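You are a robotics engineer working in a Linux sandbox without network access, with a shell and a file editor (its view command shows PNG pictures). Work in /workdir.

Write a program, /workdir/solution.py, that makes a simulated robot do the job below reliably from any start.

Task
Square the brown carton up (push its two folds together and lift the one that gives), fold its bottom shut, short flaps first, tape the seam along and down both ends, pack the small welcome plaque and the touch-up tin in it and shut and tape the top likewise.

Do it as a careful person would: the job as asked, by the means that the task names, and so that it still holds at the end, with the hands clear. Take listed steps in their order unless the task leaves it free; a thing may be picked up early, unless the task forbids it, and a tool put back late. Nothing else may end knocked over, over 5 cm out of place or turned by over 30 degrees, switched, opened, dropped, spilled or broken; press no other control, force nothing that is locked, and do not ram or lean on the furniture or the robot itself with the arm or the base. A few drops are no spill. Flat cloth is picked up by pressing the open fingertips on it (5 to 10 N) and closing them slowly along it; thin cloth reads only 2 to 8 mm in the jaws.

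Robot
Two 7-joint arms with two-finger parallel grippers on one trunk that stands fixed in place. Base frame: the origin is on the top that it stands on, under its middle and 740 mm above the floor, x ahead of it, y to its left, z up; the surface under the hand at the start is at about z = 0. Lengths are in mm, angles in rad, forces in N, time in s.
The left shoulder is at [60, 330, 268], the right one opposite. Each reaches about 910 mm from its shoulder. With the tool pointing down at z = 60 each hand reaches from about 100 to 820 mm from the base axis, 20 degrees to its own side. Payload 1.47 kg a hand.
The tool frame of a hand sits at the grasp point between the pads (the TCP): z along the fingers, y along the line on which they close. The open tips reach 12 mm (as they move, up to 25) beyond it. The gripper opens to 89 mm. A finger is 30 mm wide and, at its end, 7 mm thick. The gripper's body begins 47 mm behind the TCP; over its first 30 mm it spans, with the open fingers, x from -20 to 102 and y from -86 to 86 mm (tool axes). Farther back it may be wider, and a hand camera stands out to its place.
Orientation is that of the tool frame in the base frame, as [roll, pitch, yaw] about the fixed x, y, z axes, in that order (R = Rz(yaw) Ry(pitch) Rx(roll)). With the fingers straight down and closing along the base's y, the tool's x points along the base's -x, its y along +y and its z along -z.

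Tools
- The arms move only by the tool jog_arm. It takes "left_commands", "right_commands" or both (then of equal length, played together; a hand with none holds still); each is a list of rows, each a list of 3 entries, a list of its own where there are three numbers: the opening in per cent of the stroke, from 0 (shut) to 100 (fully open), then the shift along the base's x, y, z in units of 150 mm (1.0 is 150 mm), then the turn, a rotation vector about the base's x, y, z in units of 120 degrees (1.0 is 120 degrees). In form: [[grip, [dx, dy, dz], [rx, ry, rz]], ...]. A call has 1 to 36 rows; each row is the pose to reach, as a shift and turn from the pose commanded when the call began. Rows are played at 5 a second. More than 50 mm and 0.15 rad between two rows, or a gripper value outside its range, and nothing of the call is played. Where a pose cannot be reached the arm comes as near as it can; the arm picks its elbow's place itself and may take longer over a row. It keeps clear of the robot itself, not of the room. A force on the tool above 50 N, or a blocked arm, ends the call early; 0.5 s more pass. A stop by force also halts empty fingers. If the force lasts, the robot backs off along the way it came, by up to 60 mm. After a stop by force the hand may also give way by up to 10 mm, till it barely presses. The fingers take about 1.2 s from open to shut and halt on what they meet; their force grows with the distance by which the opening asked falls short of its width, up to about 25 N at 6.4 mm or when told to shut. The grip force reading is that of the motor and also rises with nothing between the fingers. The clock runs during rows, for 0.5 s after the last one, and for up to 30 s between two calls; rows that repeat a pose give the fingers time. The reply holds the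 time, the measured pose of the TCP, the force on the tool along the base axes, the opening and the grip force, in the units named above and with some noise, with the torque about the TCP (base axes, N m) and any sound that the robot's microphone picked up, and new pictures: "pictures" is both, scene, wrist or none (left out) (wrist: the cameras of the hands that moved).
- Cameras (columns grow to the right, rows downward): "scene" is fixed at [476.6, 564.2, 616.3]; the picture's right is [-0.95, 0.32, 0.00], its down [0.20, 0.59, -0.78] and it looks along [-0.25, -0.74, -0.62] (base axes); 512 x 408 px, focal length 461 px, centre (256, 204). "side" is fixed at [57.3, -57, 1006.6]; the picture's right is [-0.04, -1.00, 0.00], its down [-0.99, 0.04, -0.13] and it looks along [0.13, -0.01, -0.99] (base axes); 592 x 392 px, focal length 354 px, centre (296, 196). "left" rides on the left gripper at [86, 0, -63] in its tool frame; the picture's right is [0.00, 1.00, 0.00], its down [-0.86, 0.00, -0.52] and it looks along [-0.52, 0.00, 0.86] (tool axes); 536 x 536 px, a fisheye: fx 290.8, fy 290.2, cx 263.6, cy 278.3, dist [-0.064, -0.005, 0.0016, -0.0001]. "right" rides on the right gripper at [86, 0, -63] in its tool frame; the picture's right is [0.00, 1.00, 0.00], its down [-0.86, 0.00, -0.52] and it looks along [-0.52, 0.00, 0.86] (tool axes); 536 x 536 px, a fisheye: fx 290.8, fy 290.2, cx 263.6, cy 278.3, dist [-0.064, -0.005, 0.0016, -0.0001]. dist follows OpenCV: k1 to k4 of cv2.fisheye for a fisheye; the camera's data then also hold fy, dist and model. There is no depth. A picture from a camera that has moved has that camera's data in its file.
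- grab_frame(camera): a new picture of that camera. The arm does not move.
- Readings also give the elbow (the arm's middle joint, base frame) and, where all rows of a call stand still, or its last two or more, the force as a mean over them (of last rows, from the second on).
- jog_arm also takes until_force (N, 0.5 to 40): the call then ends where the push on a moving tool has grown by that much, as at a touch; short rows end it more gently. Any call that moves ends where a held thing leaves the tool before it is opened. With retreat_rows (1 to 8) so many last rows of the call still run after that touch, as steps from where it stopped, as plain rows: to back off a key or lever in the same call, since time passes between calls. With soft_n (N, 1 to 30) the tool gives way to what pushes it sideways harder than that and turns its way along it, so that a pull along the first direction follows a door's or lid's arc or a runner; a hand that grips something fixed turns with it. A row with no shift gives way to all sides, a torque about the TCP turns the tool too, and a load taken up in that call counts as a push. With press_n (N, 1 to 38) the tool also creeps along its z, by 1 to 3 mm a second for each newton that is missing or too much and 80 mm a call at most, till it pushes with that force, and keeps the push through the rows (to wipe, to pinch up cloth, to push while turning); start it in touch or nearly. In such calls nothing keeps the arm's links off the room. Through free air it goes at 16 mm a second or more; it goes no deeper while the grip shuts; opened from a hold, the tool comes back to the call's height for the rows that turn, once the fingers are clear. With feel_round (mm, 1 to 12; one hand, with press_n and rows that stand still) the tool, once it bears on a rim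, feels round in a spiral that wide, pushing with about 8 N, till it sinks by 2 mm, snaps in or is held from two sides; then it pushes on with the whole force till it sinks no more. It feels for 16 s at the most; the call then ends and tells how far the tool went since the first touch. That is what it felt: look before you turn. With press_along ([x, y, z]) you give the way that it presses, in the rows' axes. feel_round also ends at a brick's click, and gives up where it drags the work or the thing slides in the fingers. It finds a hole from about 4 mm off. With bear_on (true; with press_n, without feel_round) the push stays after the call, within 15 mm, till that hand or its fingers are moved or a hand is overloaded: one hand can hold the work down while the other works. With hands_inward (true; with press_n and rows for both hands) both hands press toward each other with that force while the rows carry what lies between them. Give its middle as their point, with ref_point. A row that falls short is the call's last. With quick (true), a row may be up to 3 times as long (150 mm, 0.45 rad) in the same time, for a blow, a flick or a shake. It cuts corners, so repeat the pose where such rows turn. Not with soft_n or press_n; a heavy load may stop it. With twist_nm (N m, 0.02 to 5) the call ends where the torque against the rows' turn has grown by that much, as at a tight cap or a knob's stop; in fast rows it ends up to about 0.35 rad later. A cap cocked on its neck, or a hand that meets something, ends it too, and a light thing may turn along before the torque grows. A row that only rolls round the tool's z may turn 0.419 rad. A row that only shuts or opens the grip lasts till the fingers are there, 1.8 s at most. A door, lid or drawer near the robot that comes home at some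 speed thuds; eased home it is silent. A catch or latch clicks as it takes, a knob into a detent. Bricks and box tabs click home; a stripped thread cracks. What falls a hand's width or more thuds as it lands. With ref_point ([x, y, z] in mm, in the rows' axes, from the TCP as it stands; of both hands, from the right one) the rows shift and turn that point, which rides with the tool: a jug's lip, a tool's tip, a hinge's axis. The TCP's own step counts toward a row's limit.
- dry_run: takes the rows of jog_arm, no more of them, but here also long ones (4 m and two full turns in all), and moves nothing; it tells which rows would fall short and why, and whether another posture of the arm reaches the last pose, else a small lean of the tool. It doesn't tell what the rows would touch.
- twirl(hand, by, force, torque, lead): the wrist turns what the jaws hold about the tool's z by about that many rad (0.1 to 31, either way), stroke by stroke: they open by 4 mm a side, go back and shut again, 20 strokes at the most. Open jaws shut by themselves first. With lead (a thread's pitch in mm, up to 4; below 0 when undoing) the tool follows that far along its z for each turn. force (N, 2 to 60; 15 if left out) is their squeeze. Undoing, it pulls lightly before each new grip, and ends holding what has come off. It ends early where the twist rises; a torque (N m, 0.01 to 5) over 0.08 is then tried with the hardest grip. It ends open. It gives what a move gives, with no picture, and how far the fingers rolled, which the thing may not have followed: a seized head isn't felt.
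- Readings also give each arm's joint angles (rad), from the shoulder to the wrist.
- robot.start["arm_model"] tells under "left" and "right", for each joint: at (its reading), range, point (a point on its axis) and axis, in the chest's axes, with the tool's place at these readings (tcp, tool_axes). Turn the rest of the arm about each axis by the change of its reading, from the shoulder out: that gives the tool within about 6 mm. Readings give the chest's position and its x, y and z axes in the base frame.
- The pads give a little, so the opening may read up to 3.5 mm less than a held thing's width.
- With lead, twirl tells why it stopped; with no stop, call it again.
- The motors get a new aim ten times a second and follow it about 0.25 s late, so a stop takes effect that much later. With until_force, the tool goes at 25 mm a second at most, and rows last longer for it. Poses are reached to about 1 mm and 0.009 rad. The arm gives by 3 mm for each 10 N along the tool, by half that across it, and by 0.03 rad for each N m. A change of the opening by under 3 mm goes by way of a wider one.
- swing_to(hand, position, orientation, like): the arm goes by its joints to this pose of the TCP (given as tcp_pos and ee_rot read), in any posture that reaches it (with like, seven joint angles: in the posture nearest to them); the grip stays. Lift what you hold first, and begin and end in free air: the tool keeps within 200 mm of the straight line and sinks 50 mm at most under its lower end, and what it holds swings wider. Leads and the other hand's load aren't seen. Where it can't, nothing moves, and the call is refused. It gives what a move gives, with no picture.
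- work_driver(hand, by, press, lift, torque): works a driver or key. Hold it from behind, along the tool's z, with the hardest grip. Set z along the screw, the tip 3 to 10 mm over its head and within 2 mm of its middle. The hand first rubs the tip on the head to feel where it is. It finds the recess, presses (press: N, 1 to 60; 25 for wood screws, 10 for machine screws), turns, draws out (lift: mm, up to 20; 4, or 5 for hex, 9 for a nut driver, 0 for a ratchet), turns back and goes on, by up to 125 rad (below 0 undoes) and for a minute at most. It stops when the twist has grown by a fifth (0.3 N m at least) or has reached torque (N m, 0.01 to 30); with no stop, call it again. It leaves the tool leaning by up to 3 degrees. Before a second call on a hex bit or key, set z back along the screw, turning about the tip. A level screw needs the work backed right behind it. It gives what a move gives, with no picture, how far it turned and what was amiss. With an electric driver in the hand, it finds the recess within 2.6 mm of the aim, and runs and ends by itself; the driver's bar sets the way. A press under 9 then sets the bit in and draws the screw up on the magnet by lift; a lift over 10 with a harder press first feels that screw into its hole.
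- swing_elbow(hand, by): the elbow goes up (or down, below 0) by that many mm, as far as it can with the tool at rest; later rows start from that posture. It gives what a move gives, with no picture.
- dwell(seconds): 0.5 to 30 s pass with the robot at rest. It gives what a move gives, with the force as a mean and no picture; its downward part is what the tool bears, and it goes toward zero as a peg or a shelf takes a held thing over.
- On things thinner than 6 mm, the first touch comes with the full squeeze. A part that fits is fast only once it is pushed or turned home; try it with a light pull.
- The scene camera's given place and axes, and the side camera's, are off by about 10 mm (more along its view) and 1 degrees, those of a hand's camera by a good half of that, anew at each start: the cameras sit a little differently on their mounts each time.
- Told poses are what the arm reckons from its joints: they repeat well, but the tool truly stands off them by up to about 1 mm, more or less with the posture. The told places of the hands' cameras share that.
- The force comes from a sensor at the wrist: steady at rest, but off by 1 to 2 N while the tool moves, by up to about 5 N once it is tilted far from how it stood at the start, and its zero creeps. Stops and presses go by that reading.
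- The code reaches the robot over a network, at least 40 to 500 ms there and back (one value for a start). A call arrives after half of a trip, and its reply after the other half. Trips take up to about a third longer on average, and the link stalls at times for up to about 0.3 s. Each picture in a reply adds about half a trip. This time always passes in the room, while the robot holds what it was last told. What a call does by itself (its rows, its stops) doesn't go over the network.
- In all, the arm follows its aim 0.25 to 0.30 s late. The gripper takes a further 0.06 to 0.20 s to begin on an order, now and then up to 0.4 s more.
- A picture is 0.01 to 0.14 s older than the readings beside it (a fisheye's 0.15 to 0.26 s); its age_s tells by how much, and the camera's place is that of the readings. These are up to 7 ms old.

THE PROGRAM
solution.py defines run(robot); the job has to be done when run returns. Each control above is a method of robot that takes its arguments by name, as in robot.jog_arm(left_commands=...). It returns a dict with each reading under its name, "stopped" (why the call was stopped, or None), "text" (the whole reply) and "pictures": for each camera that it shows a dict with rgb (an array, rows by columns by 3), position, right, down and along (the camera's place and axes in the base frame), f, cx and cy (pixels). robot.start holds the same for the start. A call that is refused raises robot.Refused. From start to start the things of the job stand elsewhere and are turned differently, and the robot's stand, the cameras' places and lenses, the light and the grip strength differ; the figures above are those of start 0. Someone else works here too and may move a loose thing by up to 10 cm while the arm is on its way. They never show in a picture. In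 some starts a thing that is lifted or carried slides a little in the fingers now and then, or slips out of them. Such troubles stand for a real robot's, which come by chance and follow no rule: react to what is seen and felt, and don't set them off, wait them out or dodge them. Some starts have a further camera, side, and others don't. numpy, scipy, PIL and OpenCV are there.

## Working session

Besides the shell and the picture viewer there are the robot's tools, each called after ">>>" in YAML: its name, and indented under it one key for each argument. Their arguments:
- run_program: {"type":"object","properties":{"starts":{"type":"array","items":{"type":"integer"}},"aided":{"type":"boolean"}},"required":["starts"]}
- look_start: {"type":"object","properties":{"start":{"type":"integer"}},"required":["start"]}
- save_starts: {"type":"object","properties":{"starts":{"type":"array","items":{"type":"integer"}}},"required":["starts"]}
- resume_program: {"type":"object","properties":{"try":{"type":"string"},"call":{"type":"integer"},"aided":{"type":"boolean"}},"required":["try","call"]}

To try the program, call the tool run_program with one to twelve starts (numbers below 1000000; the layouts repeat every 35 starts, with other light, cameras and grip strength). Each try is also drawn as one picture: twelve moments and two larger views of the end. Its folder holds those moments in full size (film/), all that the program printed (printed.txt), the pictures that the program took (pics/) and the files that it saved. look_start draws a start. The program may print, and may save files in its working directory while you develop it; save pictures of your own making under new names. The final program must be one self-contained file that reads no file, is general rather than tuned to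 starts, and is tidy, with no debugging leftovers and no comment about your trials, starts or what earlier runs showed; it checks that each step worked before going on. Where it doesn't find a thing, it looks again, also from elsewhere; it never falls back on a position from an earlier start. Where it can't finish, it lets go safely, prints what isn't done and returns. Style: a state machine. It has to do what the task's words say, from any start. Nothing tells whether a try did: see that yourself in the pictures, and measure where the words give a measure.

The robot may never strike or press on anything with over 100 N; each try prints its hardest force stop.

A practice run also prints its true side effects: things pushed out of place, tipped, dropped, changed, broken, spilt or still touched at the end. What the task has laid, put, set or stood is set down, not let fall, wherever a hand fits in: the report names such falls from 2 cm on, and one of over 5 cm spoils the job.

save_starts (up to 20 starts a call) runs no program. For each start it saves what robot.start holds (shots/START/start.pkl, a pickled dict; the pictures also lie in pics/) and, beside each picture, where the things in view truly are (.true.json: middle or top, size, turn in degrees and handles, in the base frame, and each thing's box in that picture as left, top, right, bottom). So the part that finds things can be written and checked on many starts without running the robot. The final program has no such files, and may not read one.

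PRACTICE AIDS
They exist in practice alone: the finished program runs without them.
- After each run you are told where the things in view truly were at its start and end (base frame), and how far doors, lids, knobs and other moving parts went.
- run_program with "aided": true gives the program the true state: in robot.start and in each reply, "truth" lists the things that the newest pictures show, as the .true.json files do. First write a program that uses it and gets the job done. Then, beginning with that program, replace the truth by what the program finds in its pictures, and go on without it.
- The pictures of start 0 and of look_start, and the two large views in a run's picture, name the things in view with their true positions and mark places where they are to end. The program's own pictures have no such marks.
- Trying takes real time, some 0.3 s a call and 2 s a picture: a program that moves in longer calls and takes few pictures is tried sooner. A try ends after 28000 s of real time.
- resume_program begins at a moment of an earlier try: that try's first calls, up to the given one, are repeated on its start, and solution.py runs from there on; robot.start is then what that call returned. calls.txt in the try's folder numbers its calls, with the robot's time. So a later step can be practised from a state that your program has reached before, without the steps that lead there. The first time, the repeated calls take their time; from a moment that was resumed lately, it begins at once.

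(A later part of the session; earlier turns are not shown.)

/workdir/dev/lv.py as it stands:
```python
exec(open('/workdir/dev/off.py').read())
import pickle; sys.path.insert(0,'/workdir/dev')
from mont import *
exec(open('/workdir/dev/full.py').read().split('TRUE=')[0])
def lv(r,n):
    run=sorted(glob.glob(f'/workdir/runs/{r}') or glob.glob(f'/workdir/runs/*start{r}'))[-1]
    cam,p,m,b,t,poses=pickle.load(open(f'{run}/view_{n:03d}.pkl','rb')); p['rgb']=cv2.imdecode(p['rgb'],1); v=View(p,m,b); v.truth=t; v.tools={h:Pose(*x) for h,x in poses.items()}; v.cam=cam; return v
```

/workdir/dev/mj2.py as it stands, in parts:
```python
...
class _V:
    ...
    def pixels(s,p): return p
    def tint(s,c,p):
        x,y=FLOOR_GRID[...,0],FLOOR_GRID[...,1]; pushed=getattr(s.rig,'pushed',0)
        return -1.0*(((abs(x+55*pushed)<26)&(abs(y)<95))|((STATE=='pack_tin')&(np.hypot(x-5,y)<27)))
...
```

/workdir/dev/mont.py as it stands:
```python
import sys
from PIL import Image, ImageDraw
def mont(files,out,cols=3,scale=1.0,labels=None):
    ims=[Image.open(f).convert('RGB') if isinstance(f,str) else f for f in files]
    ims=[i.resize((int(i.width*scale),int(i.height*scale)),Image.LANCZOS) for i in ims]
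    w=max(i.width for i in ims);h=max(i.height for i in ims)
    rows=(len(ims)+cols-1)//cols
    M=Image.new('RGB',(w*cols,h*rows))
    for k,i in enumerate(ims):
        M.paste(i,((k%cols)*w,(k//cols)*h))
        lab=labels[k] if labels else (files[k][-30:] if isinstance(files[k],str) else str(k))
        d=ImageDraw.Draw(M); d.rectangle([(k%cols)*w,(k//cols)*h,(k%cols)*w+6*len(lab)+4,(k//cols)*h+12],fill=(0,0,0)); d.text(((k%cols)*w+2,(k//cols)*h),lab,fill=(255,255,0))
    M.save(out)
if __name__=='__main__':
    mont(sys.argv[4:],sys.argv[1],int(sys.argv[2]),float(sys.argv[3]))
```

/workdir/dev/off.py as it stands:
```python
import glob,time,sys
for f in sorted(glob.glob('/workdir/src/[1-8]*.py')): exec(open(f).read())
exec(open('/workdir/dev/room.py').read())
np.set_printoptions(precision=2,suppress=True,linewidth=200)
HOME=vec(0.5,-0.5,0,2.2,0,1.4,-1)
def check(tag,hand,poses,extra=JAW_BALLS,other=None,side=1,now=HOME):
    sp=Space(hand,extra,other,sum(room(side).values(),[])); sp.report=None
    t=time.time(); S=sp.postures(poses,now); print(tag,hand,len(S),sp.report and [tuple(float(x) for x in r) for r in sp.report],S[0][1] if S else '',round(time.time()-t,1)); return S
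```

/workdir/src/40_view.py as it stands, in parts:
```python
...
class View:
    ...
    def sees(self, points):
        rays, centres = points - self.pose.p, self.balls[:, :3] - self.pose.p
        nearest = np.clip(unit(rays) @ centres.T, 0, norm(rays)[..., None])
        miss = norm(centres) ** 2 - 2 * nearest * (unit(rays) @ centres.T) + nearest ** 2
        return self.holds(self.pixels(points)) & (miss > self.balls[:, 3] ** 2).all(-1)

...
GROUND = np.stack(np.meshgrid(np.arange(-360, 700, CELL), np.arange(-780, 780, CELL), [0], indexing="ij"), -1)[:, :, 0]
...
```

```bash
cd /workdir && export OMP_NUM_THREADS=1 && cat > /tmp/t.py <<'EOF'
exec(open('/workdir/dev/lv.py').read())
ims=[]
for r in ('072_start1136','072_start1138','072_start1139'):
    ns=[int(f[-7:-4]) for f in sorted(glob.glob(f'/workdir/runs/{r}/view_*'))[:6]]
    G=GROUND.astype(float); acc=0; n=0
    for k in ns:
        v=lv(r,k); s=v.sees(G); px=v.pixels(G); acc=acc+s[...,None]*np.dstack([np.exp(v.tint(c,px)) for c in np.eye(3)]); n=n+s
    im=np.clip(acc/np.maximum(n,1)[...,None],0,255).astype(np.uint8); im[(G[...,0]%100==0)&(G[...,1]%100==0)]=(255,0,0); im[(G[...,0]==0)&(G[...,1]%20==0)]=(255,255,0); im[(G[...,1]==0)&(G[...,0]%20==0)]=(255,255,0)
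    ims.append(im[::-1,::-1])
cv2.imwrite('/tmp/a.png',cv2.resize(np.hstack(ims),None,fx=1.4,fy=1.4,interpolation=0)[...,::-1])
EOF
python /tmp/t.py
```

```text
(no output)
```

View /tmp/a.png

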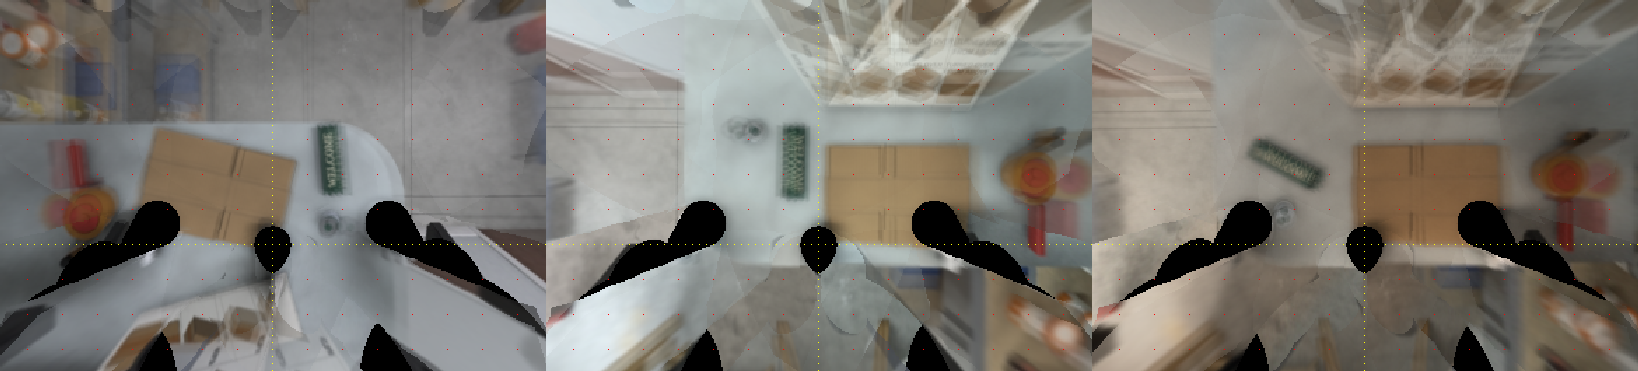

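```bash
cd /workdir && wc -l src/*.py solution.py && ls dev backup && cat src/80_job.py
```

```text
   124 src/10_geometry.py
   279 src/20_arms.py
   193 src/30_rig.py
   197 src/40_view.py
   121 src/45_figures.py
    84 src/58_things.py
    93 src/60_square.py
    53 src/61_turn.py
   113 src/62_flaps.py
   171 src/64_tape.py
    50 src/66_pack.py
   457 src/80_job.py
  1903 solution.py
  3838 total
backup:
solution_065.py
src_065

dev:
b.sh
begin.py
cam.py
dbg.py
e1.py
e2.py
e3.py
e4.py
e5.py
e6.py
e7.py
ends.py
fam.py
final.sh
floors.py
full.py
g.py
guns.py
inj.py
kin.py
l.py
l.sh
lib0.py
lv.py
mj.py
mj2.py
mock.py
mont.py
np.py
off.py
p1.py
peek.py
room.py
s.py
seen.pkl
slips.py
srch.py
steps.py
sub.py
summ.py
sweep.py
t_drop.py
t_fall.py
t_fall2.py
t_right.py
t_right2.py
t_slid.py
t_way.py
truth.pkl
v.py
w.py
x_drop.py
x_pack.py
x_right.py
x_slid.py
# ---------------------------------------------------------------- the job

def surroundings(side, width=690):
    """What the arms keep out of at this bench: its shelves, walls and rack, and the leaflet's stand.
    side 1: the robot faces the wall; -1: it has the wall behind it. width: how far off the rack is."""
    bench = Pose() if side > 0 else Pose.flat(295, 0, 180)
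    fixed = [((455, -900, 375), (900, 10, 620)), ((465, -900, 920), (900, 150, 1200)),
             ((700, -900, 0), (900, 900, 1200)), ((-900, -900, 0), (170, -width, 1200)),
             ((-900, -1200, 0), (900, -830, 1200))]
    stand, end = (Block((0, -480, 0), (200, y, 305), bench @ Pose(x * X, turn(Y, 29.5)))
                  for x, y in ((348, 75), (440, 165)))
    return {("room", side): [Block(*corners, bench) for corners in fixed] + [stand], ("doubtful", side): [end]}


def viewpoints(hand):
    """Poses from which a hand looks over the table, the most telling first."""
    side, back, ahead = SIDE[hand], axes((sind(10), 0, -cosd(10)), X), axes(-Z, -X)
    return [Pose((260, 150 * side, 400), from_end(hand, 22)), Pose((250, 230 * side, 340), back),
            Pose((330, 200 * side, 330), ahead), Pose((250, 460 * side, 330), back),
            Pose((200, 110 * side, 380), back), Pose((330, 400 * side, 330), ahead)]


# For each side that the robot may face: where things are out of the way and easy to take.
PARKING = {1: {PLAQUE: [(560, 255), (460, 305), (600, 305)], TIN: [(395, 212), (400, 300)],
               GUN: [(60, -565, 8)], ON_HUB: [(192, -573, 8)]},
           -1: {PLAQUE: [(-255, -280), (-285, -280)], TIN: [(-165, -200)],
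                GUN: [(320, 195, 135)], ON_HUB: [(247, 305, 135)]}}
STANDING_UP = {1: [(250, -550, 200), (200, -500, 80)], -1: [(400, 200, 70), (330, 230, 80)]}
LAYING_DOWN = {1: [(200, -550, 140), (200, -550, 120), (300, -500, 280)], -1: [(330, 330, 80), (330, 230, 140)]}
TURNS = {PLAQUE: (0, 180), TIN: range(0, 360, 45)}
GRASPS = {PLAQUE: [from_above(4, yaw, offset, lean) for offset in (0, 35, -35, 60, -60) for lean in (0, 20, -20)
                   for yaw in TURNS[PLAQUE]],
          TIN: [from_above(22, yaw, 0, lean) for lean in (0, 20, -20) for yaw in TURNS[TIN]],
          GUN: [from_above(12, yaw, 40, lean) for lean in (0, -20, 15) for yaw in (0, 180)]}
GRASPS.update({name: [from_above(78, yaw + 180 * (name == ON_HANDLE), 0, lean)
                      for yaw, lean in ((0, 20), (180, -20), (0, 5), (0, 40), (180, -40))] for name in STANCES})
UPSIDE_DOWN_GRASP, *GRASPS[ON_HUB] = (Pose(REEL * (-1, 1, 0) - 3 * Z) @ grasp for grasp in [GUN_GRASP] + GRASPS[GUN])
BENCH_PLACE, TAPING_PLACE = Pose.flat(BENCH, 0), Pose.flat(205, -35, -2)
# The angles of the flaps (left, right, far, near) at each stage.
OPEN, SHORT_HALF, SHORT_IN = (0, 0, 0, 0), (42, 42, 0, 0), (84, 84, 0, 0)
AJAR, SHUT = (86, 86, 42, 42), (90, 90, 90, 90)


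def alike(name, *poses):
    """The poses in which a thing lies just as it does in one of these."""
    return [pose @ Pose.flat(0, 0, yaw) for pose in poses for yaw in TURNS.get(name, [0])]


def distance(name, pose, blocks):
    """How far a thing in this pose stays from the blocks."""
    return min([(block.distance(pose.at(HULL[name][:, :3])) - HULL[name][:, 3]).min() for block in blocks] + [np.inf])


class Job:
    """The state machine. Each state looks, acts, checks and gives the next state."""

    ATTEMPTS = 6

    def __init__(self, robot):
        self.rig = Rig(robot)
        self.lying = {}         # where the loose things were last seen
        self.held = {}          # for each hand, what it holds and how
        self.occupied = np.zeros(FLOOR_GRID.shape[:2], bool)        # the plaque's share of the carton's floor
        self.side = self.box = self.doubted = self.gun_home = self.taper = None
        self.retry = None       # the state that follows trouble
        self.waiting = None     # the state that waits for a fallen gun
        self.end = "bottom"
        self.to_do = ["square the carton up", "fold the bottom shut", "tape the bottom", "pack the plaque",
                      "pack the tin", "fold the top shut", "tape the top"]
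        self.entered = []

    def run(self):
        state = self.survey
        while state:
            if self.attempts(state) >= self.ATTEMPTS:
                return self.give_up()
            log("STATE", state.__name__)  # DEV
            self.entered.append((state, self.end))
            self.retry = state
            try:
                state = state()
            except (Trouble, self.rig.robot.Refused) as trouble:
                print(f"{state.__name__} ({self.end}): {trouble}")
                log("TROUBLE", trouble)  # DEV
                self.back_off()
                state = self.retry
                if self.side and GUN not in self.lying and state != self.right_gun:
                    self.waiting, state = state, self.right_gun
        print("The carton is packed and taped.")

    def attempts(self, state):
        return self.entered.count((state, self.end))

    def done(self, task):
        self.to_do = [other for other in self.to_do if other != task]

    def back_off(self):
        """Takes both hands off the work."""
        rig = self.rig
        for hand in (RIGHT, LEFT):
            if hand in self.held and not holds(rig, hand, self.held[hand][0]):
                self.lying.pop(self.held.pop(hand)[0], None)
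                rig.load[hand] = np.zeros((0, 4))
            if hand not in self.held and 1.5 < rig.width(hand) < 10:
                rig.set_grip(hand, 20)
            if self.taping(hand):
                self.taper.back_off()
            if rig.aim[hand].p[2] < 260:
                rig.shift(hand, 15 * Z - 25 * rig.aim[hand].R[:, 2], step=10)
                rig.shift(hand, min(130, 290 - rig.aim[hand].p[2]) * Z, until_force=15)

    def taping(self, hand):
        return hand in self.held and self.held[hand][1] is GUN_GRASP and self.taper

    def give_up(self):
        for hand, (name, _) in list(self.held.items()):
            try:
                self.put(hand, self.gun_home if name == GUN else self.lying[name])
            except (Trouble, self.rig.robot.Refused) as trouble:
                print(f"The {name} could not be put down: {trouble}")
        print("Not done: " + ", ".join(self.to_do or ["put the tape gun back"]))

    # ------------------------------------------------------------ looking

    def looks(self, least=1):
        """Ever more views, from one viewpoint after another."""
        views = []
        for poses in zip(*map(viewpoints, HANDS)):
            try:
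                views = views + self.rig.look_from({hand: pose for hand, pose in zip(HANDS, poses) if hand not in self.held})
            except NoWay:
                continue
            if len(views) >= least:
                yield views

    def spot(self, name, views):
        """Looks for a loose thing in these views and notes where it lies."""
        taken = [block for other in (PLAQUE, GUN) if other != name for block in self.rig.blocks.get(other, [])]
        figure = (name in self.lying and recognise(name, self.lying[name], views)) or find(name, views, taken)
        seen(self.rig, name, figure, views)  # DEV
        if figure:
            self.note(name, figure.pose)
        return figure

    def note(self, name, pose):
        self.lying[name] = pose
        self.rig.blocks[name] = [Block(*corners, pose) for corners in OUTLINE[name]]

    def locate(self, name):
        need(any(self.spot(name, views) for views in self.looks()), f"the {name} is not to be seen")
        return self.lying[name]

    def still_there(self, name, *hands):
        figure = recognise(name, self.lying[name], self.rig.look(*hands))
        return figure and self.lying[name].gap(figure.pose)[0] < 8

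    def locate_carton(self, figure_of, shapes):
        """Fits the opened carton in each of these shapes, the likeliest first: where it is expected,
        then farther from there. Gives the shape that it has, and the views."""
        for views in self.looks():
            for offsets in ([(0, 0)], [(x, y) for x in (-70, 0, 70) for y in (-70, 0, 70)]):
                figures = [figure_of(self.box.shifted((x, y, 0)), shape) for shape in shapes for x, y in offsets]
                for figure in figures:
                    fit([figure], views, (30, 18, 10, 6, 4))
                figure = max(figures, key=lambda one: one.match + 0.02 * (one is figures[0]))
                seen(self.rig, "box", figure, views)  # DEV
                if shows(figure, 40):
                    self.box = figure.pose.shifted(self.box.p[2] * Z)
                    self.rig.blocks[CARTON] = [Block(*bounds(figure.build(*figure.values[3:])), figure.pose)]
                    return figure.values[3:], views
        raise Trouble("the carton does not look as it should")

    def locate_box(self, *shapes):
        shape, views = self.locate_carton(box_figure, shapes)
        return shape[1:], views

    def box_to(self, place, *shapes, slack=25):
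        """Finds the standing carton and, if it is too far from the place, slides it there. Gives its flaps."""
        goal = place.shifted(self.box.p[2] * Z)
        for _ in range(3):
            flaps, _ = self.locate_box(*shapes)
            if np.dot(self.box.gap(goal), (1, 120)) < slack:
                return flaps
            slide_carton(self.rig, self.box, goal, LID + 8 + 80 * cosd(flaps.min()))
            self.box = goal
        raise Trouble("the carton does not follow the hands")

    # ------------------------------------------------------------ handling loose things

    def handler(self, name):
        """The hand on whose side of the bench a thing belongs."""
        return LEFT if (self.side > 0) == (name in (PLAQUE, TIN)) else RIGHT

    def take(self, hand, name, grasps):
        """Picks a thing up with the first of these grasps that can be reached."""
        rig = self.rig
        rig.set_grip(hand, opening(name, 25))
        for _ in range(3):
            pose = self.lying.get(name) or self.locate(name)
            self.make_way(hand, pose)
            grasp = grasps[rig.travel(hand, *[descent(pose @ one) for one in grasps], ignore=[name])]
            if not self.spot(name, rig.look(hand)):
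                self.locate(name)
            elif pose.gap(self.lying[name])[0] < 12:
                break
        else:
            raise Trouble(f"the {name} is not where it was seen")
        pose = min(alike(name, self.lying[name]), key=lambda one: one.gap(pose)[1])
        grip_thing(rig, hand, name, pose @ grasp)
        self.held[hand] = name, grasp
        if name == GUN:
            self.gun_home = self.gun_home or pose
            self.taper = Taper(rig) if grasp is GUN_GRASP else None
        lift_thing(rig, hand, name, grasp)

    def make_way(self, hand, pose):
        """The other hand withdraws if this one is, or has to work, on its side or close to it."""
        other = OTHER[hand]
        if any(SIDE[hand] * one.p[1] < -60 or one.gap(self.rig.aim[other])[0] < 220 for one in (pose, self.rig.aim[hand])):
            with contextlib.suppress(NoWay):
                self.rig.travel(other, [viewpoints(other)[3]])

    def put(self, hand, *places):
        name, grasp = self.held[hand]
        self.make_way(hand, places[0])
        self.note(name, put_down(self.rig, hand, name, self.taper.grasp if self.taping(hand) else grasp, alike(name, *places)))
        del self.held[hand]

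    def grasps_for(self, name, places):
        """Some grasps with which a thing can be taken and set down at one of these places."""
        hand, pose = self.handler(name), self.lying.get(name) or self.locate(name)
        return list(itertools.islice((
            grasp for grasp in GRASPS.get(name, []) if self.rig.reaches(hand, descent(pose @ grasp), [name])
            and any(self.rig.reaches(hand, descent(goal @ grasp), [name]) for goal in alike(name, *places))), 8))

    def bring(self, name, *places):
        """Puts a thing at one of these places, with the hand that has it or else the one on whose side it belongs."""
        hand = next((hand for hand, (thing, _) in self.held.items() if thing == name), None)
        if not hand:
            hand, grasps = self.handler(name), self.grasps_for(name, places)
            if not grasps:
                self.rig.blocks.pop(("doubtful", self.side), None)
                raise NoWay(f"the {hand} hand cannot move the {name}")
            self.take(hand, name, grasps)
        self.put(hand, *places)

    def park(self, name):
        others = [block for other in (PLAQUE, TIN) if other != name for block in self.rig.blocks.get(other, [])]
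        places = [Pose.flat(*place) for place in PARKING[self.side][name]]
        self.bring(name, *[place for place in places if distance(name, place, others) > 15] or places)

    def fetch(self, hand, name, grasps):
        """Gets a thing into the hand with one of these grasps, by way of its parking place if need be."""
        if hand in self.held and self.held[hand][1] in grasps:
            return
        if not self.held:
            with contextlib.suppress(NoWay):
                return self.take(hand, name, grasps)
        self.park(name)
        self.take(hand, name, grasps)

    def within(self, name):
        """Looks into the open carton; gives the places of its floor that the thing covers, or None."""
        cover = floor_cover(self.rig, self.handler(name), self.box) & ~self.occupied
        log("COVER", name, cover.sum() * CELL ** 2, FLOOR_GRID[cover].mean(0))  # DEV
        return cover if cover.sum() * CELL ** 2 > 0.4 * FOOTPRINT[name] else None

    def pack(self, name, x):
        """Sets a thing into the carton, unless it has already slipped in."""
        self.locate_box(OPEN)
        if name in self.lying or self.within(name) is None:
            hand = self.handler(name)
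            self.fetch(hand, name, GRASPS[name][:len(TURNS[name])])
            if not set_inside(self.rig, hand, name, self.box, self.held[hand][1], x):
                self.park(name)
                raise Trouble(f"the {name} does not get down to the carton's floor")
            del self.held[hand], self.lying[name]
            need(self.within(name) is not None, f"the {name} is not seen in the carton")
        self.done(f"pack the {name}")

    # ------------------------------------------------------------ the states

    def survey(self):
        """Finds the things, and from them how the hands' cameras truly sit."""
        rig = self.rig
        rig.blocks = {**surroundings(1), **surroundings(-1), "unseen": [Block((-900, -900, 0), (900, 900, 60))]}
        rig.set_grips(100, 100)
        for views in self.looks(6):
            for pose in search(Figure(BROWN, flat_parts), views, LOOKS[CARTON][2], [], 1):
                fit([Figure(BROWN, flat_parts, pose)], views, mounts=rig.mounts.values())
            figures = {name: self.spot(name, views) for name in THINGS}
            if all(figures.values()):
                fit(figures.values(), views, mounts=rig.mounts.values())
                self.side = facing(figures[CARTON].pose)
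                gun_reach = np.abs(figures[GUN].pose.at(HULL[GUN][:, :3])[:, 1]) + HULL[GUN][:, 3]
                rig.blocks = surroundings(self.side, max(690, gun_reach[1] + 115, gun_reach.max() + 60))
                for name, figure in figures.items():
                    self.note(name, figure.pose)
                    seen(rig, name, figure, views)  # DEV
                return self.clear_bench
        raise Trouble("not to be seen: " + ", ".join(name for name in THINGS if name not in self.lying))

    def clear_bench(self):
        """Moves the loose things out of the room that the carton and the hands need."""
        flat = self.lying[CARTON]
        needed = [Block((-160, -330, 0), (160, 165, 50), pose) for pose in (flat, squaring_place(flat))]
        needed.append(Block((110, -450, 0), (345, 450, 50)))
        for name, blocks in ((PLAQUE, needed), (TIN, needed), (GUN, [Block((235, -400, 0), (345, 0, 50))])):
            if distance(name, self.lying.get(name) or self.locate(name), blocks) < 0:
                self.park(name)
        return self.centre_carton

    def centre_carton(self):
        """Drags the flat carton to its place, aiming past it by as much as it has fallen short."""
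        aim = None
        for _ in range(4):
            flat = self.locate(CARTON)
            goal = squaring_place(flat)
            way, angle = flat.gap(goal)
            if way < 8 and angle < 0.055:
                return self.square_carton
            aim = aim @ flat.inverse() @ goal if aim and way < 20 and angle < 0.2 else goal
            drag_flat(self.rig, flat, aim, self.check_flat)
            self.note(CARTON, goal)
        raise Trouble("the flat carton does not follow the hands")

    def check_flat(self):
        """Makes sure from close by that the flat carton still lies there; if it did after all, not again."""
        flat = self.lying[CARTON]
        if not self.doubted or self.doubted.gap(flat)[0] > 4:
            self.doubted = flat
            need(self.still_there(CARTON, *HANDS), "the carton has been moved")

    def square_carton(self):
        flat, self.retry = self.lying[CARTON], self.centre_carton
        square_up(self.rig, flat, (1.5, 0, -1.5)[self.attempts(self.square_carton) % 3], self.check_flat)
        self.box = Pose.flat(*flat.p[:2], wrap(flat.yaw, 180), 89)
        self.rig.blocks[CARTON] = [Block((-137, -160, -89), (137, 160, 89), self.box)]
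        return self.stand_bottom_up

    def stand_bottom_up(self):
        (angle,), _ = self.locate_carton(lambda tube, shape: Figure(BROWN, tube_parts, tube, shape, [10]), [[90]])
        need(abs(angle - 90) < 35, "the carton has not stayed open")
        stand_carton(self.rig, self.box, self.side)
        self.done("square the carton up")
        self.expect_box(BENCH_PLACE.shifted(ON_FLAPS * Z))
        return self.fold_short

    def expect_box(self, box):
        self.box, self.rig.blocks[CARTON] = box, carton_block(box)

    def fold_short(self):
        self.box_to(BENCH_PLACE, OPEN, SHORT_HALF, SHORT_IN)
        fold_short_flaps(self.rig, self.box, 150 if self.end == "bottom" else 138)
        return self.fold_long

    def fold_long(self):
        flaps = self.box_to(BENCH_PLACE, SHORT_IN, (0, 84, 0, 0), (84, 0, 0, 0), AJAR, slack=35)
        if flaps[:2].min() < 30:
            return self.fold_short
        if flaps[2:].min() < 25:
            fold_long_flaps(self.rig, self.box, flaps[2])
        return self.tack

    def tack(self):
        if self.held:
            self.park(GUN)
        if self.box_to(TAPING_PLACE, AJAR, SHUT, slack=15)[2:].min() < 15:
            return self.fold_long
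        self.done(f"fold the {self.end} shut")
        self.fetch(RIGHT, GUN, [GUN_GRASP])
        self.taper.tack(self.box)
        return self.tape

    def tape(self):
        self.retry = self.tape_again
        _, views = self.locate_box(SHUT, AJAR)
        log("tack share", tape_share(self.box, views, range(-60, -25, 8), [LID]))  # DEV
        if tape_share(self.box, views, range(-60, -25, 8), [LID]) < 0.4:
            return self.tack
        self.fetch(RIGHT, GUN, [GUN_GRASP])
        self.taper.strip(self.box)
        return self.return_gun

    def tape_again(self):
        if self.held:
            self.park(GUN)
        self.box_to(TAPING_PLACE, SHUT, AJAR, slack=15)
        return self.tape

    def right_gun(self):
        """Gets a fallen gun onto its plate again: from its hub it is stood up, and from standing it is laid down."""
        names = [name for name, _ in self.held.values()] or (
            name for views in self.looks(6) for name in (GUN, *STANCES) if self.spot(name, views))
        name = next(iter(names), None)
        need(name, "the tape gun is not to be seen")
        if name == GUN:
            return self.waiting
        places, change = LAYING_DOWN, Pose().turned(turn(X, 45), -25 * Y)
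        if name == ON_HUB:
            self.fetch(RIGHT, name, [UPSIDE_DOWN_GRASP])
            places, change = STANDING_UP, STANCES[ON_NOSE] @ STANCES[ON_HUB].inverse()
        self.bring(name, *[Pose.flat(*place) @ change for place in places[self.side]])
        del self.lying[name], self.rig.blocks[name]
        return self.right_gun

    def return_gun(self):
        if self.end == "bottom" and self.side > 0:
            self.park(GUN)
            return self.inspect_tape
        try:
            self.bring(GUN, self.gun_home)
        except NoWay:
            self.park(GUN)
            self.bring(GUN, self.gun_home)
        self.gun_home = None
        return self.inspect_tape

    def inspect_tape(self):
        _, views = self.locate_box(SHUT)
        shares = [tape_share(self.box, views, range(-115, 116, 10), [LID])]
        shares += [tape_share(self.box, views, [y], LID - np.arange(10, 41, 6)) for y in (124, -124)]
        log("tape shares", shares)  # DEV
        if shares[0] < 0.85 or min(shares) < 0.6:
            return self.tape_again
        self.done(f"tape the {self.end}")
        return self.turn_upright if self.end == "bottom" else None

    def turn_upright(self):
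        self.box_to(BENCH_PLACE, SHUT, slack=15)
        flip_carton(self.rig, self.box)
        self.expect_box(BENCH_PLACE.shifted(LID * Z))
        self.end = "top"
        return self.pack_plaque

    def pack_plaque(self):
        self.pack(PLAQUE, 0)
        return self.make_room

    def make_room(self):
        cover = self.within(PLAQUE)
        if cover is None:
            return self.pack_plaque
        x = FLOOR_GRID[cover][:, 0].mean()
        if abs(x) < 42:
            push_plaque_aside(self.rig, self.handler(PLAQUE), self.box @ Pose.flat(0, 0, 180 * (x > 5)))
            return self.make_room
        self.occupied = ndimage.binary_dilation(cover, iterations=3)
        return self.pack_tin

    def pack_tin(self):
        self.pack(TIN, -5 * np.sign(FLOOR_GRID[self.occupied][:, 0].mean()))
        return self.fold_short


def run(robot):
    Job(robot).run()
```

```bash
cd /workdir && cat src/20_arms.py
```

```text
# ---------------------------------------------------------------- the arms' shape and reach

LOW = vec(-3.054, -2.024, -3.054, -0.052, -3.054, -1.658, -3.054)
HIGH = vec(3.054, 2.059, 3.054, 3.159, 3.054, 3.106, 3.054)
# The postures in which steps begin: upper arm and wrist not flipped, so that the ways between them are short.
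USUAL = vec(-2.5, -1.75, -1.8, 1.0, -1.8, 0.4, -2.85), vec(2.5, 1.4, 1.8, 3.1, 1.8, 2.6, 2.85)
LINKS = ((0, 0, 268), (-90, 0, 0), (90, 0, 293), (90, 52.5, 0),
         (90, 77.5, 342.5), (90, 0, 0), (-90, 76, 247))      # twist, length, offset
# Balls that cover an arm: link, centre in that link's frame, radius.
BALLS = np.array([
    (0, 0, 0, -45, 58), (0, 0, 45, -10, 58), (1, 0, -20, 85, 55), (1, 0, -85, 65, 58),
    (1, 0, -150, 15, 56), (2, 5, 0, -85, 52), (2, 40, 0, -20, 58), (2, 52, -45, 0, 52),
    (3, 10, -10, 75, 52), (3, 50, -60, 55, 55), (3, 77, -115, 10, 52),
    (4, 0, 0, -175, 48), (4, 0, 15, -120, 48), (4, 0, 55, -70, 42), (4, 0, 65, 0, 48),
    (5, 0, 0, 0, 48), (5, 40, 0, 0, 52), (6, 0, 0, -250, 44), (6, 0, 0, -205, 44),
    (6, 0, 0, -160, 46), (6, 0, 22, -115, 40), (6, 0, -22, -115, 40), (6, 0, 26, -70, 34),
    (6, 0, -26, -70, 34), (6, -42, 0, -98, 27), (6, 52, 0, -103, 16), (6, 88, 0, -78, 22),
    (6, 0, 0, -20, 22), (6, 0, 0, 8, 17)], float)
JAW_BALLS = np.array([(0, 66, -62, 22), (0, -66, -62, 22), (0, 50, -25, 18), (0, -50, -25, 18),
                      (0, 48, -3, 15), (0, -48, -3, 15)], float)
CAMERA = Pose((86, 0, -63), turn(Y, -31.1))     # z: its view; x: up in its picture


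def joint_signs(hand):
    """The left arm is the mirror image of the right one."""
    return vec(-SIDE[hand], 1, -SIDE[hand], -1, -SIDE[hand], 1, -SIDE[hand])


def link_frames(hand, q):
    """Origins (n, 7, 3) and axes (n, 7, 3, 3) of the links; the last is the tool."""
    angles = np.atleast_2d(q) * joint_signs(hand) + vec(0, 0, 0, np.pi, 0, 0, 0)
    count = len(angles)
    origins, frames = np.empty((count, 7, 3)), np.empty((count, 7, 3, 3))
    p = np.tile(vec(60, 330 * SIDE[hand], 0), (count, 1))
    x, y, z = (np.tile(axis, (count, 1)) for axis in (X, Y, Z))
    cosines, sines = np.cos(angles), np.sin(angles)
    for k, (twist, length, offset) in enumerate(LINKS):
        if twist:
            y, z = (z, -y) if twist > 0 else (-z, y)
        p = p + length * x + offset * z
        c, s = cosines[:, k, None], sines[:, k, None]
        x, y = c * x + s * y, c * y - s * x
        origins[:, k] = p
        frames[:, k, :, 0], frames[:, k, :, 1], frames[:, k, :, 2] = x, y, z
    return origins, frames


def tool_pose(hand, q):
    origins, frames = link_frames(hand, q)
    return Pose(origins[0, 6], frames[0, 6])


def reach(hand, pose, q, rounds=6, ease=0.0):
    """Moves each posture in q to the tool pose; gives them and which got there."""
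    q = np.atleast_2d(q).astype(float)
    for k in range(rounds + 1):
        origins, frames = link_frames(hand, q)
        error = np.hstack([(pose.p - origins[:, 6]) / 300,
                           rotvec(pose.R @ frames[:, 6].transpose(0, 2, 1))])
        there = norm(error) < 2e-3
        if k == rounds or (there.all() and not ease):
            return q, there
        spin = frames[..., 2] * joint_signs(hand)[:, None]
        slope = np.concatenate([np.cross(spin, origins[:, 6:] - origins) / 300, spin], 2)
        jacobian = slope.transpose(0, 2, 1)
        inverse = slope @ np.linalg.inv(jacobian @ slope + 1e-3 * np.eye(6))
        step = inverse @ error[..., None]
        if ease and k < rounds - 5:
            strain = ((2 * q - HIGH - LOW) / (HIGH - LOW)) ** 5
            step -= ease * (np.eye(7) - inverse @ jacobian) @ strain[..., None]
        step = step[..., 0]
        step *= np.minimum(1, 0.5 / (np.abs(step).max(1, keepdims=True) + 1e-9))
        q = np.clip(q + step, LOW, HIGH)


def joint_room(q):
    return np.minimum(q - LOW, HIGH - q).min(-1)


def poise(hand, q):
    """How far the elbow is over the tool and the tool from being upturned: below zero, swing_to
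    takes another posture than the one that is asked."""
    origins, frames = link_frames(hand, q)
    return np.column_stack([origins[:, 3, 2] - origins[:, 6, 2] - 20, 55 - 200 * frames[:, 6, 2, 2]])


def arm_balls(hand, q, extra):
    """Centres (n, m, 3), radii and links of an arm's balls with `extra` ones on its tool."""
    balls = np.vstack([BALLS, np.column_stack([np.full(len(extra), 6), extra])])
    links = balls[:, 0].astype(int)
    if hand == "left":
        balls[np.isin(links, (0, 2, 4)), 2] *= -1
        balls[np.isin(links, (1, 3, 5)), 3] *= -1
    origins, frames = link_frames(hand, q)
    centres = origins[:, links] + np.einsum("nmij,mj->nmi", frames[:, links], balls[:, 1:4])
    return centres, balls[:, 4], links


class Block:
    """A box to keep clear of, between two corners in the frame `pose`."""

    def __init__(self, corner, opposite, pose=Pose()):
        corner, opposite = vec(*corner), vec(*opposite)
        self.to_local = (pose @ Pose((corner + opposite) / 2)).inverse()
        self.half = np.abs(opposite - corner) / 2

    def distance(self, points):
        over = np.abs(self.to_local.at(points)) - self.half
        return norm(np.maximum(over, 0)) + np.minimum(over.max(-1), 0)


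MAST = [Block((-110, -32, 0), (65, 32, 118)), Block((-130, -70, 720), (45, 70, 900))]


def post_distance(points, x, y, height, radius):
    above = np.maximum(points[..., 2] - height, 0)
    return np.sqrt((points[..., 0] - x) ** 2 + (points[..., 1] - y) ** 2 + above ** 2) - radius


def ball_gaps(centres, radii, other_centres, other_radii):
    apart = norm(centres[:, :, None] - other_centres[:, None])
    return (apart - radii[:, None] - other_radii).min((1, 2))


class Space:
    """The free space of one arm: what it carries, the other arm and the room."""

    def __init__(self, hand, extra, other, blocks):
        self.hand, self.extra, self.other, self.blocks = hand, extra, other, blocks

    def gaps(self, q):
        """For each posture, the gaps to the table, to the arm itself and to each obstacle."""
        centres, radii, links = arm_balls(self.hand, q, self.extra)
        side, number, far = SIDE[self.hand], np.arange(len(links)), links >= 4
        table = (centres[..., 2] - radii - 20 * (radii > 39))[:, links > 1].min(1)
        itself = (post_distance(centres[:, far], 60, 330 * side, 200, 58) - np.maximum(radii[far], 35)).min(1)
        for outer, inner, slack in ((number >= 13, links <= 1, 15), (number >= len(BALLS), links <= 3, 0),
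                                    (links == 6, links <= 3, 15)):
            itself = np.minimum(itself, slack + ball_gaps(centres[:, outer], radii[outer],
                                                          centres[:, inner], radii[inner]))
        distances = [post_distance(centres, 0, 0, 1200, 28), post_distance(centres, 0, 0, 30, 52),
                     post_distance(centres, 60, -330 * side, 200, 58)]
        distances += [block.distance(centres) for block in MAST + self.blocks]
        gaps = [table, itself] + [(distance - radii)[:, links > 0].min(1) for distance in distances]
        if self.other is not None:
            gaps.append(ball_gaps(centres[:, links > 1], radii[links > 1], *self.other))
        return np.column_stack(gaps)

    def clearance(self, q, border=None):
        """The least gap in each posture; past the y of `border` is the other arm's room."""
        gaps = self.gaps(q)
        least = np.minimum(gaps[:, 0] + 35, gaps[:, 1:].min(1))
        if border is None:
            return least
        centres, radii, _ = arm_balls(self.hand, q, self.extra)
        return np.minimum(least, 2 * (SIDE[self.hand] * (centres[..., 1] - border) - radii).min(1))

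    def postures(self, poses, now, seeds, beside=None):
        """(merit, posture) at the first pose from which the arm follows them all, best first.
        `beside` has the poses that the other hand goes through meanwhile."""
        random = np.random.default_rng(0)
        q = np.vstack([now, now + random.normal(0, 0.5, (seeds // 4, 7)), random.uniform(*USUAL, (seeds, 7))])
        q, there = reach(self.hand, poses[0], np.clip(q, *USUAL), rounds=25, ease=0.08)
        first = q = q[there & (np.clip(q, *USUAL) == q).all(1)]
        if not len(q):
            return []
        room, clear, haste = joint_room(q), self.clearance(q), np.zeros(len(q))
        borders = [(a.p[1] + b.p[1]) / 2 for a, b in zip(poses, beside or ())] or [-2000 * SIDE[self.hand]] * len(poses)
        for k in range(1, len(poses)):
            way = line(poses[k - 1], poses[k], 25, 0.12)
            for pose, border in zip(way, np.linspace(borders[k - 1], borders[k], len(way) + 1)[1:]):
                moved, there = reach(self.hand, pose, q)
                haste = np.maximum(haste, np.abs(moved - q).max(1))
                q = moved
                room = np.where(there, np.minimum(room, joint_room(q)), -1)
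                clear = np.minimum(clear, self.clearance(q, border))
        merit = (4 * np.minimum(room, 0.4) + np.minimum(clear, 45) / 20 - 3 * np.maximum(haste - 0.2, 0)
                 - 0.15 * norm(first - now) - 0.1 * norm(first[:, [2, 4]])
                 + np.minimum(poise(self.hand, first)[:, 0] - 40, 0) / 50)
        usable = (room > 0.06) & (clear > 0) & (haste < 0.7)
        self.report = [(round(room[k], 2), round(clear[k]), round(haste[k], 2)) for k in np.argsort(-merit)[:2]]  # DEV
        return [(merit[k], first[k]) for k in np.argsort(-merit) if usable[k]]

    def raised(self, q):
        """Postures like q with the tool lifted, or drawn back and lifted."""
        pose = tool_pose(self.hand, q)
        tries = [reach(self.hand, pose.shifted(up * Z - back * pose.R[:, 2]), q, 12)
                 for up, back in ((70, 0), (50, 50), (125, 0), (160, 20))]
        return [moved[0] for moved, there in tries if there[0]]

    def between(self, a, b, share=0.5, detour=0, noise=0):
        """A posture between a and b whose tool is between theirs in height, reach and tilt, too."""
        weights, middle = vec(1 - share, share), a + share * (b - a)
        origins, frames = link_frames(self.hand, [a, b, middle])
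        out, R = (origins[:, 6] - origins[:, 0]) * (1, 1, 0), frames[2, 6]
        p = origins[0, 0] * (1, 1, 0) + unit(out[2]) * (weights @ norm(out[:2])) + weights @ origins[:2, 6, 2] * Z
        up = R @ unit(weights @ frames[:2, 6, 2] + 1e-6)
        q, there = reach(self.hand, Pose(p + detour, turn(Z, 180) @ turn(up + Z, 180) @ R), middle + noise, 12)
        return q[0] if there[0] else middle

    def stops(self, a, b, depth=3):
        """Postures after a up to b, so close that the tool neither soars nor sinks between them."""
        origins, frames = link_frames(self.hand, np.linspace(a, b, 9))
        tips, ups = origins[:, 6], frames[:, 6, 2]
        bow = tips - np.linspace(tips[0], tips[-1], 9)
        if not depth or (norm(bow).max() < 110 and -30 < bow[:, 2].min() and bow[:, 2].max() < 60
                         and norm(ups - np.linspace(ups[0], ups[-1], 9)).max() < 0.45):
            return [b]
        middle = self.between(a, b)
        return self.stops(a, middle, depth - 1) + self.stops(middle, b, depth - 1)

    def way(self, start, end, random):
        """Postures that lead from start to end by straight, free stretches; or None."""
        def margins(q):
            gaps = self.gaps(q)
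            return np.hstack([gaps - vec(80, 45, 45, *[30] * (gaps.shape[1] - 4), 55), poise(self.hand, q)])

        given = margins([start, end]) - 2

        def allowed(q):
            eased = np.minimum(given[0] + 40 * norm(q - start)[:, None], given[1] + 40 * norm(q - end)[:, None])
            return (margins(q) >= np.minimum(eased, 0)).all(1)

        def free(a, b):
            stops = [a] + self.stops(a, b)
            return allowed(np.vstack([np.linspace(c, d, int(np.abs(d - c).max() / 0.06) + 2)
                                      for c, d in zip(stops, stops[1:])])).all()

        def shortened(path):
            short = [start]
            while path:
                k = next(k for k in range(len(path) - 1, -1, -1) if k == 0 or free(short[-1], path[k]))
                short += self.stops(short[-1], path[k])
                path = path[k + 1:]
            return short

        def effort(path):
            highest = link_frames(self.hand, path)[0][:, 6, 2].max()
            return norm(np.diff(path, axis=0)).sum() + 0.3 * len(path) + highest / 100

        def detour(wide):
            return self.between(start, end, random.random(), random.normal((0, 0, 60), 60 + 100 * wide),
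                                random.normal(0, 0.2 + wide, 7))

        def leap(tree, aim):
            nearest = sorted(tree, key=lambda path: norm(path[-1] - aim) + 0.3 * len(path))[:2]
            path = next((path + [aim] for path in nearest if free(path[-1], aim)), None)
            tree += [path] if path else []
            return path

        def creep(tree, aim):
            path = tree[norm(np.array([path[-1] for path in tree]) - aim).argmin()]
            q = np.linspace(path[-1], aim, 4 * int(np.abs(aim - path[-1]).max() / 0.2 + 1) + 1)[1:]
            for stop in q[np.cumprod(allowed(q)) > 0][3::4]:
                path = path + [stop]
                tree.append(path)
            return path

        if free(start, end):
            return self.stops(start, end)
        trees, found = ([[start]], [[end]]), []
        detours = (aim for aim in map(detour, np.linspace(0, 0.3, 70))
                   if (margins(aim) > 0).all() and (np.clip(aim, *USUAL) == aim).all())
        for aim in itertools.chain(self.raised(start), self.raised(end), detours):
            there, back = (leap(tree, aim) for tree in trees)
            found += [shortened(there[1:] + back[-2::-1])] if there and back else []
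            if len(found) > 3:
                break
        for attempt in range(0 if found else 700):
            order = 1 if attempt % 2 else -1
            one, other = trees[::order]
            near = one[random.integers(len(one))][-1] + random.normal(0, 0.4, 7)
            path = creep(one, np.clip(near if attempt % 3 else detour(0.6), LOW + 0.1, HIGH - 0.1))
            there, back = (path, creep(other, path[-1]))[::order]
            if np.allclose(there[-1], back[-1]):
                return shortened(there[1:] + back[-2::-1])[1:]
        return min(found, key=effort)[1:] if found else None
```

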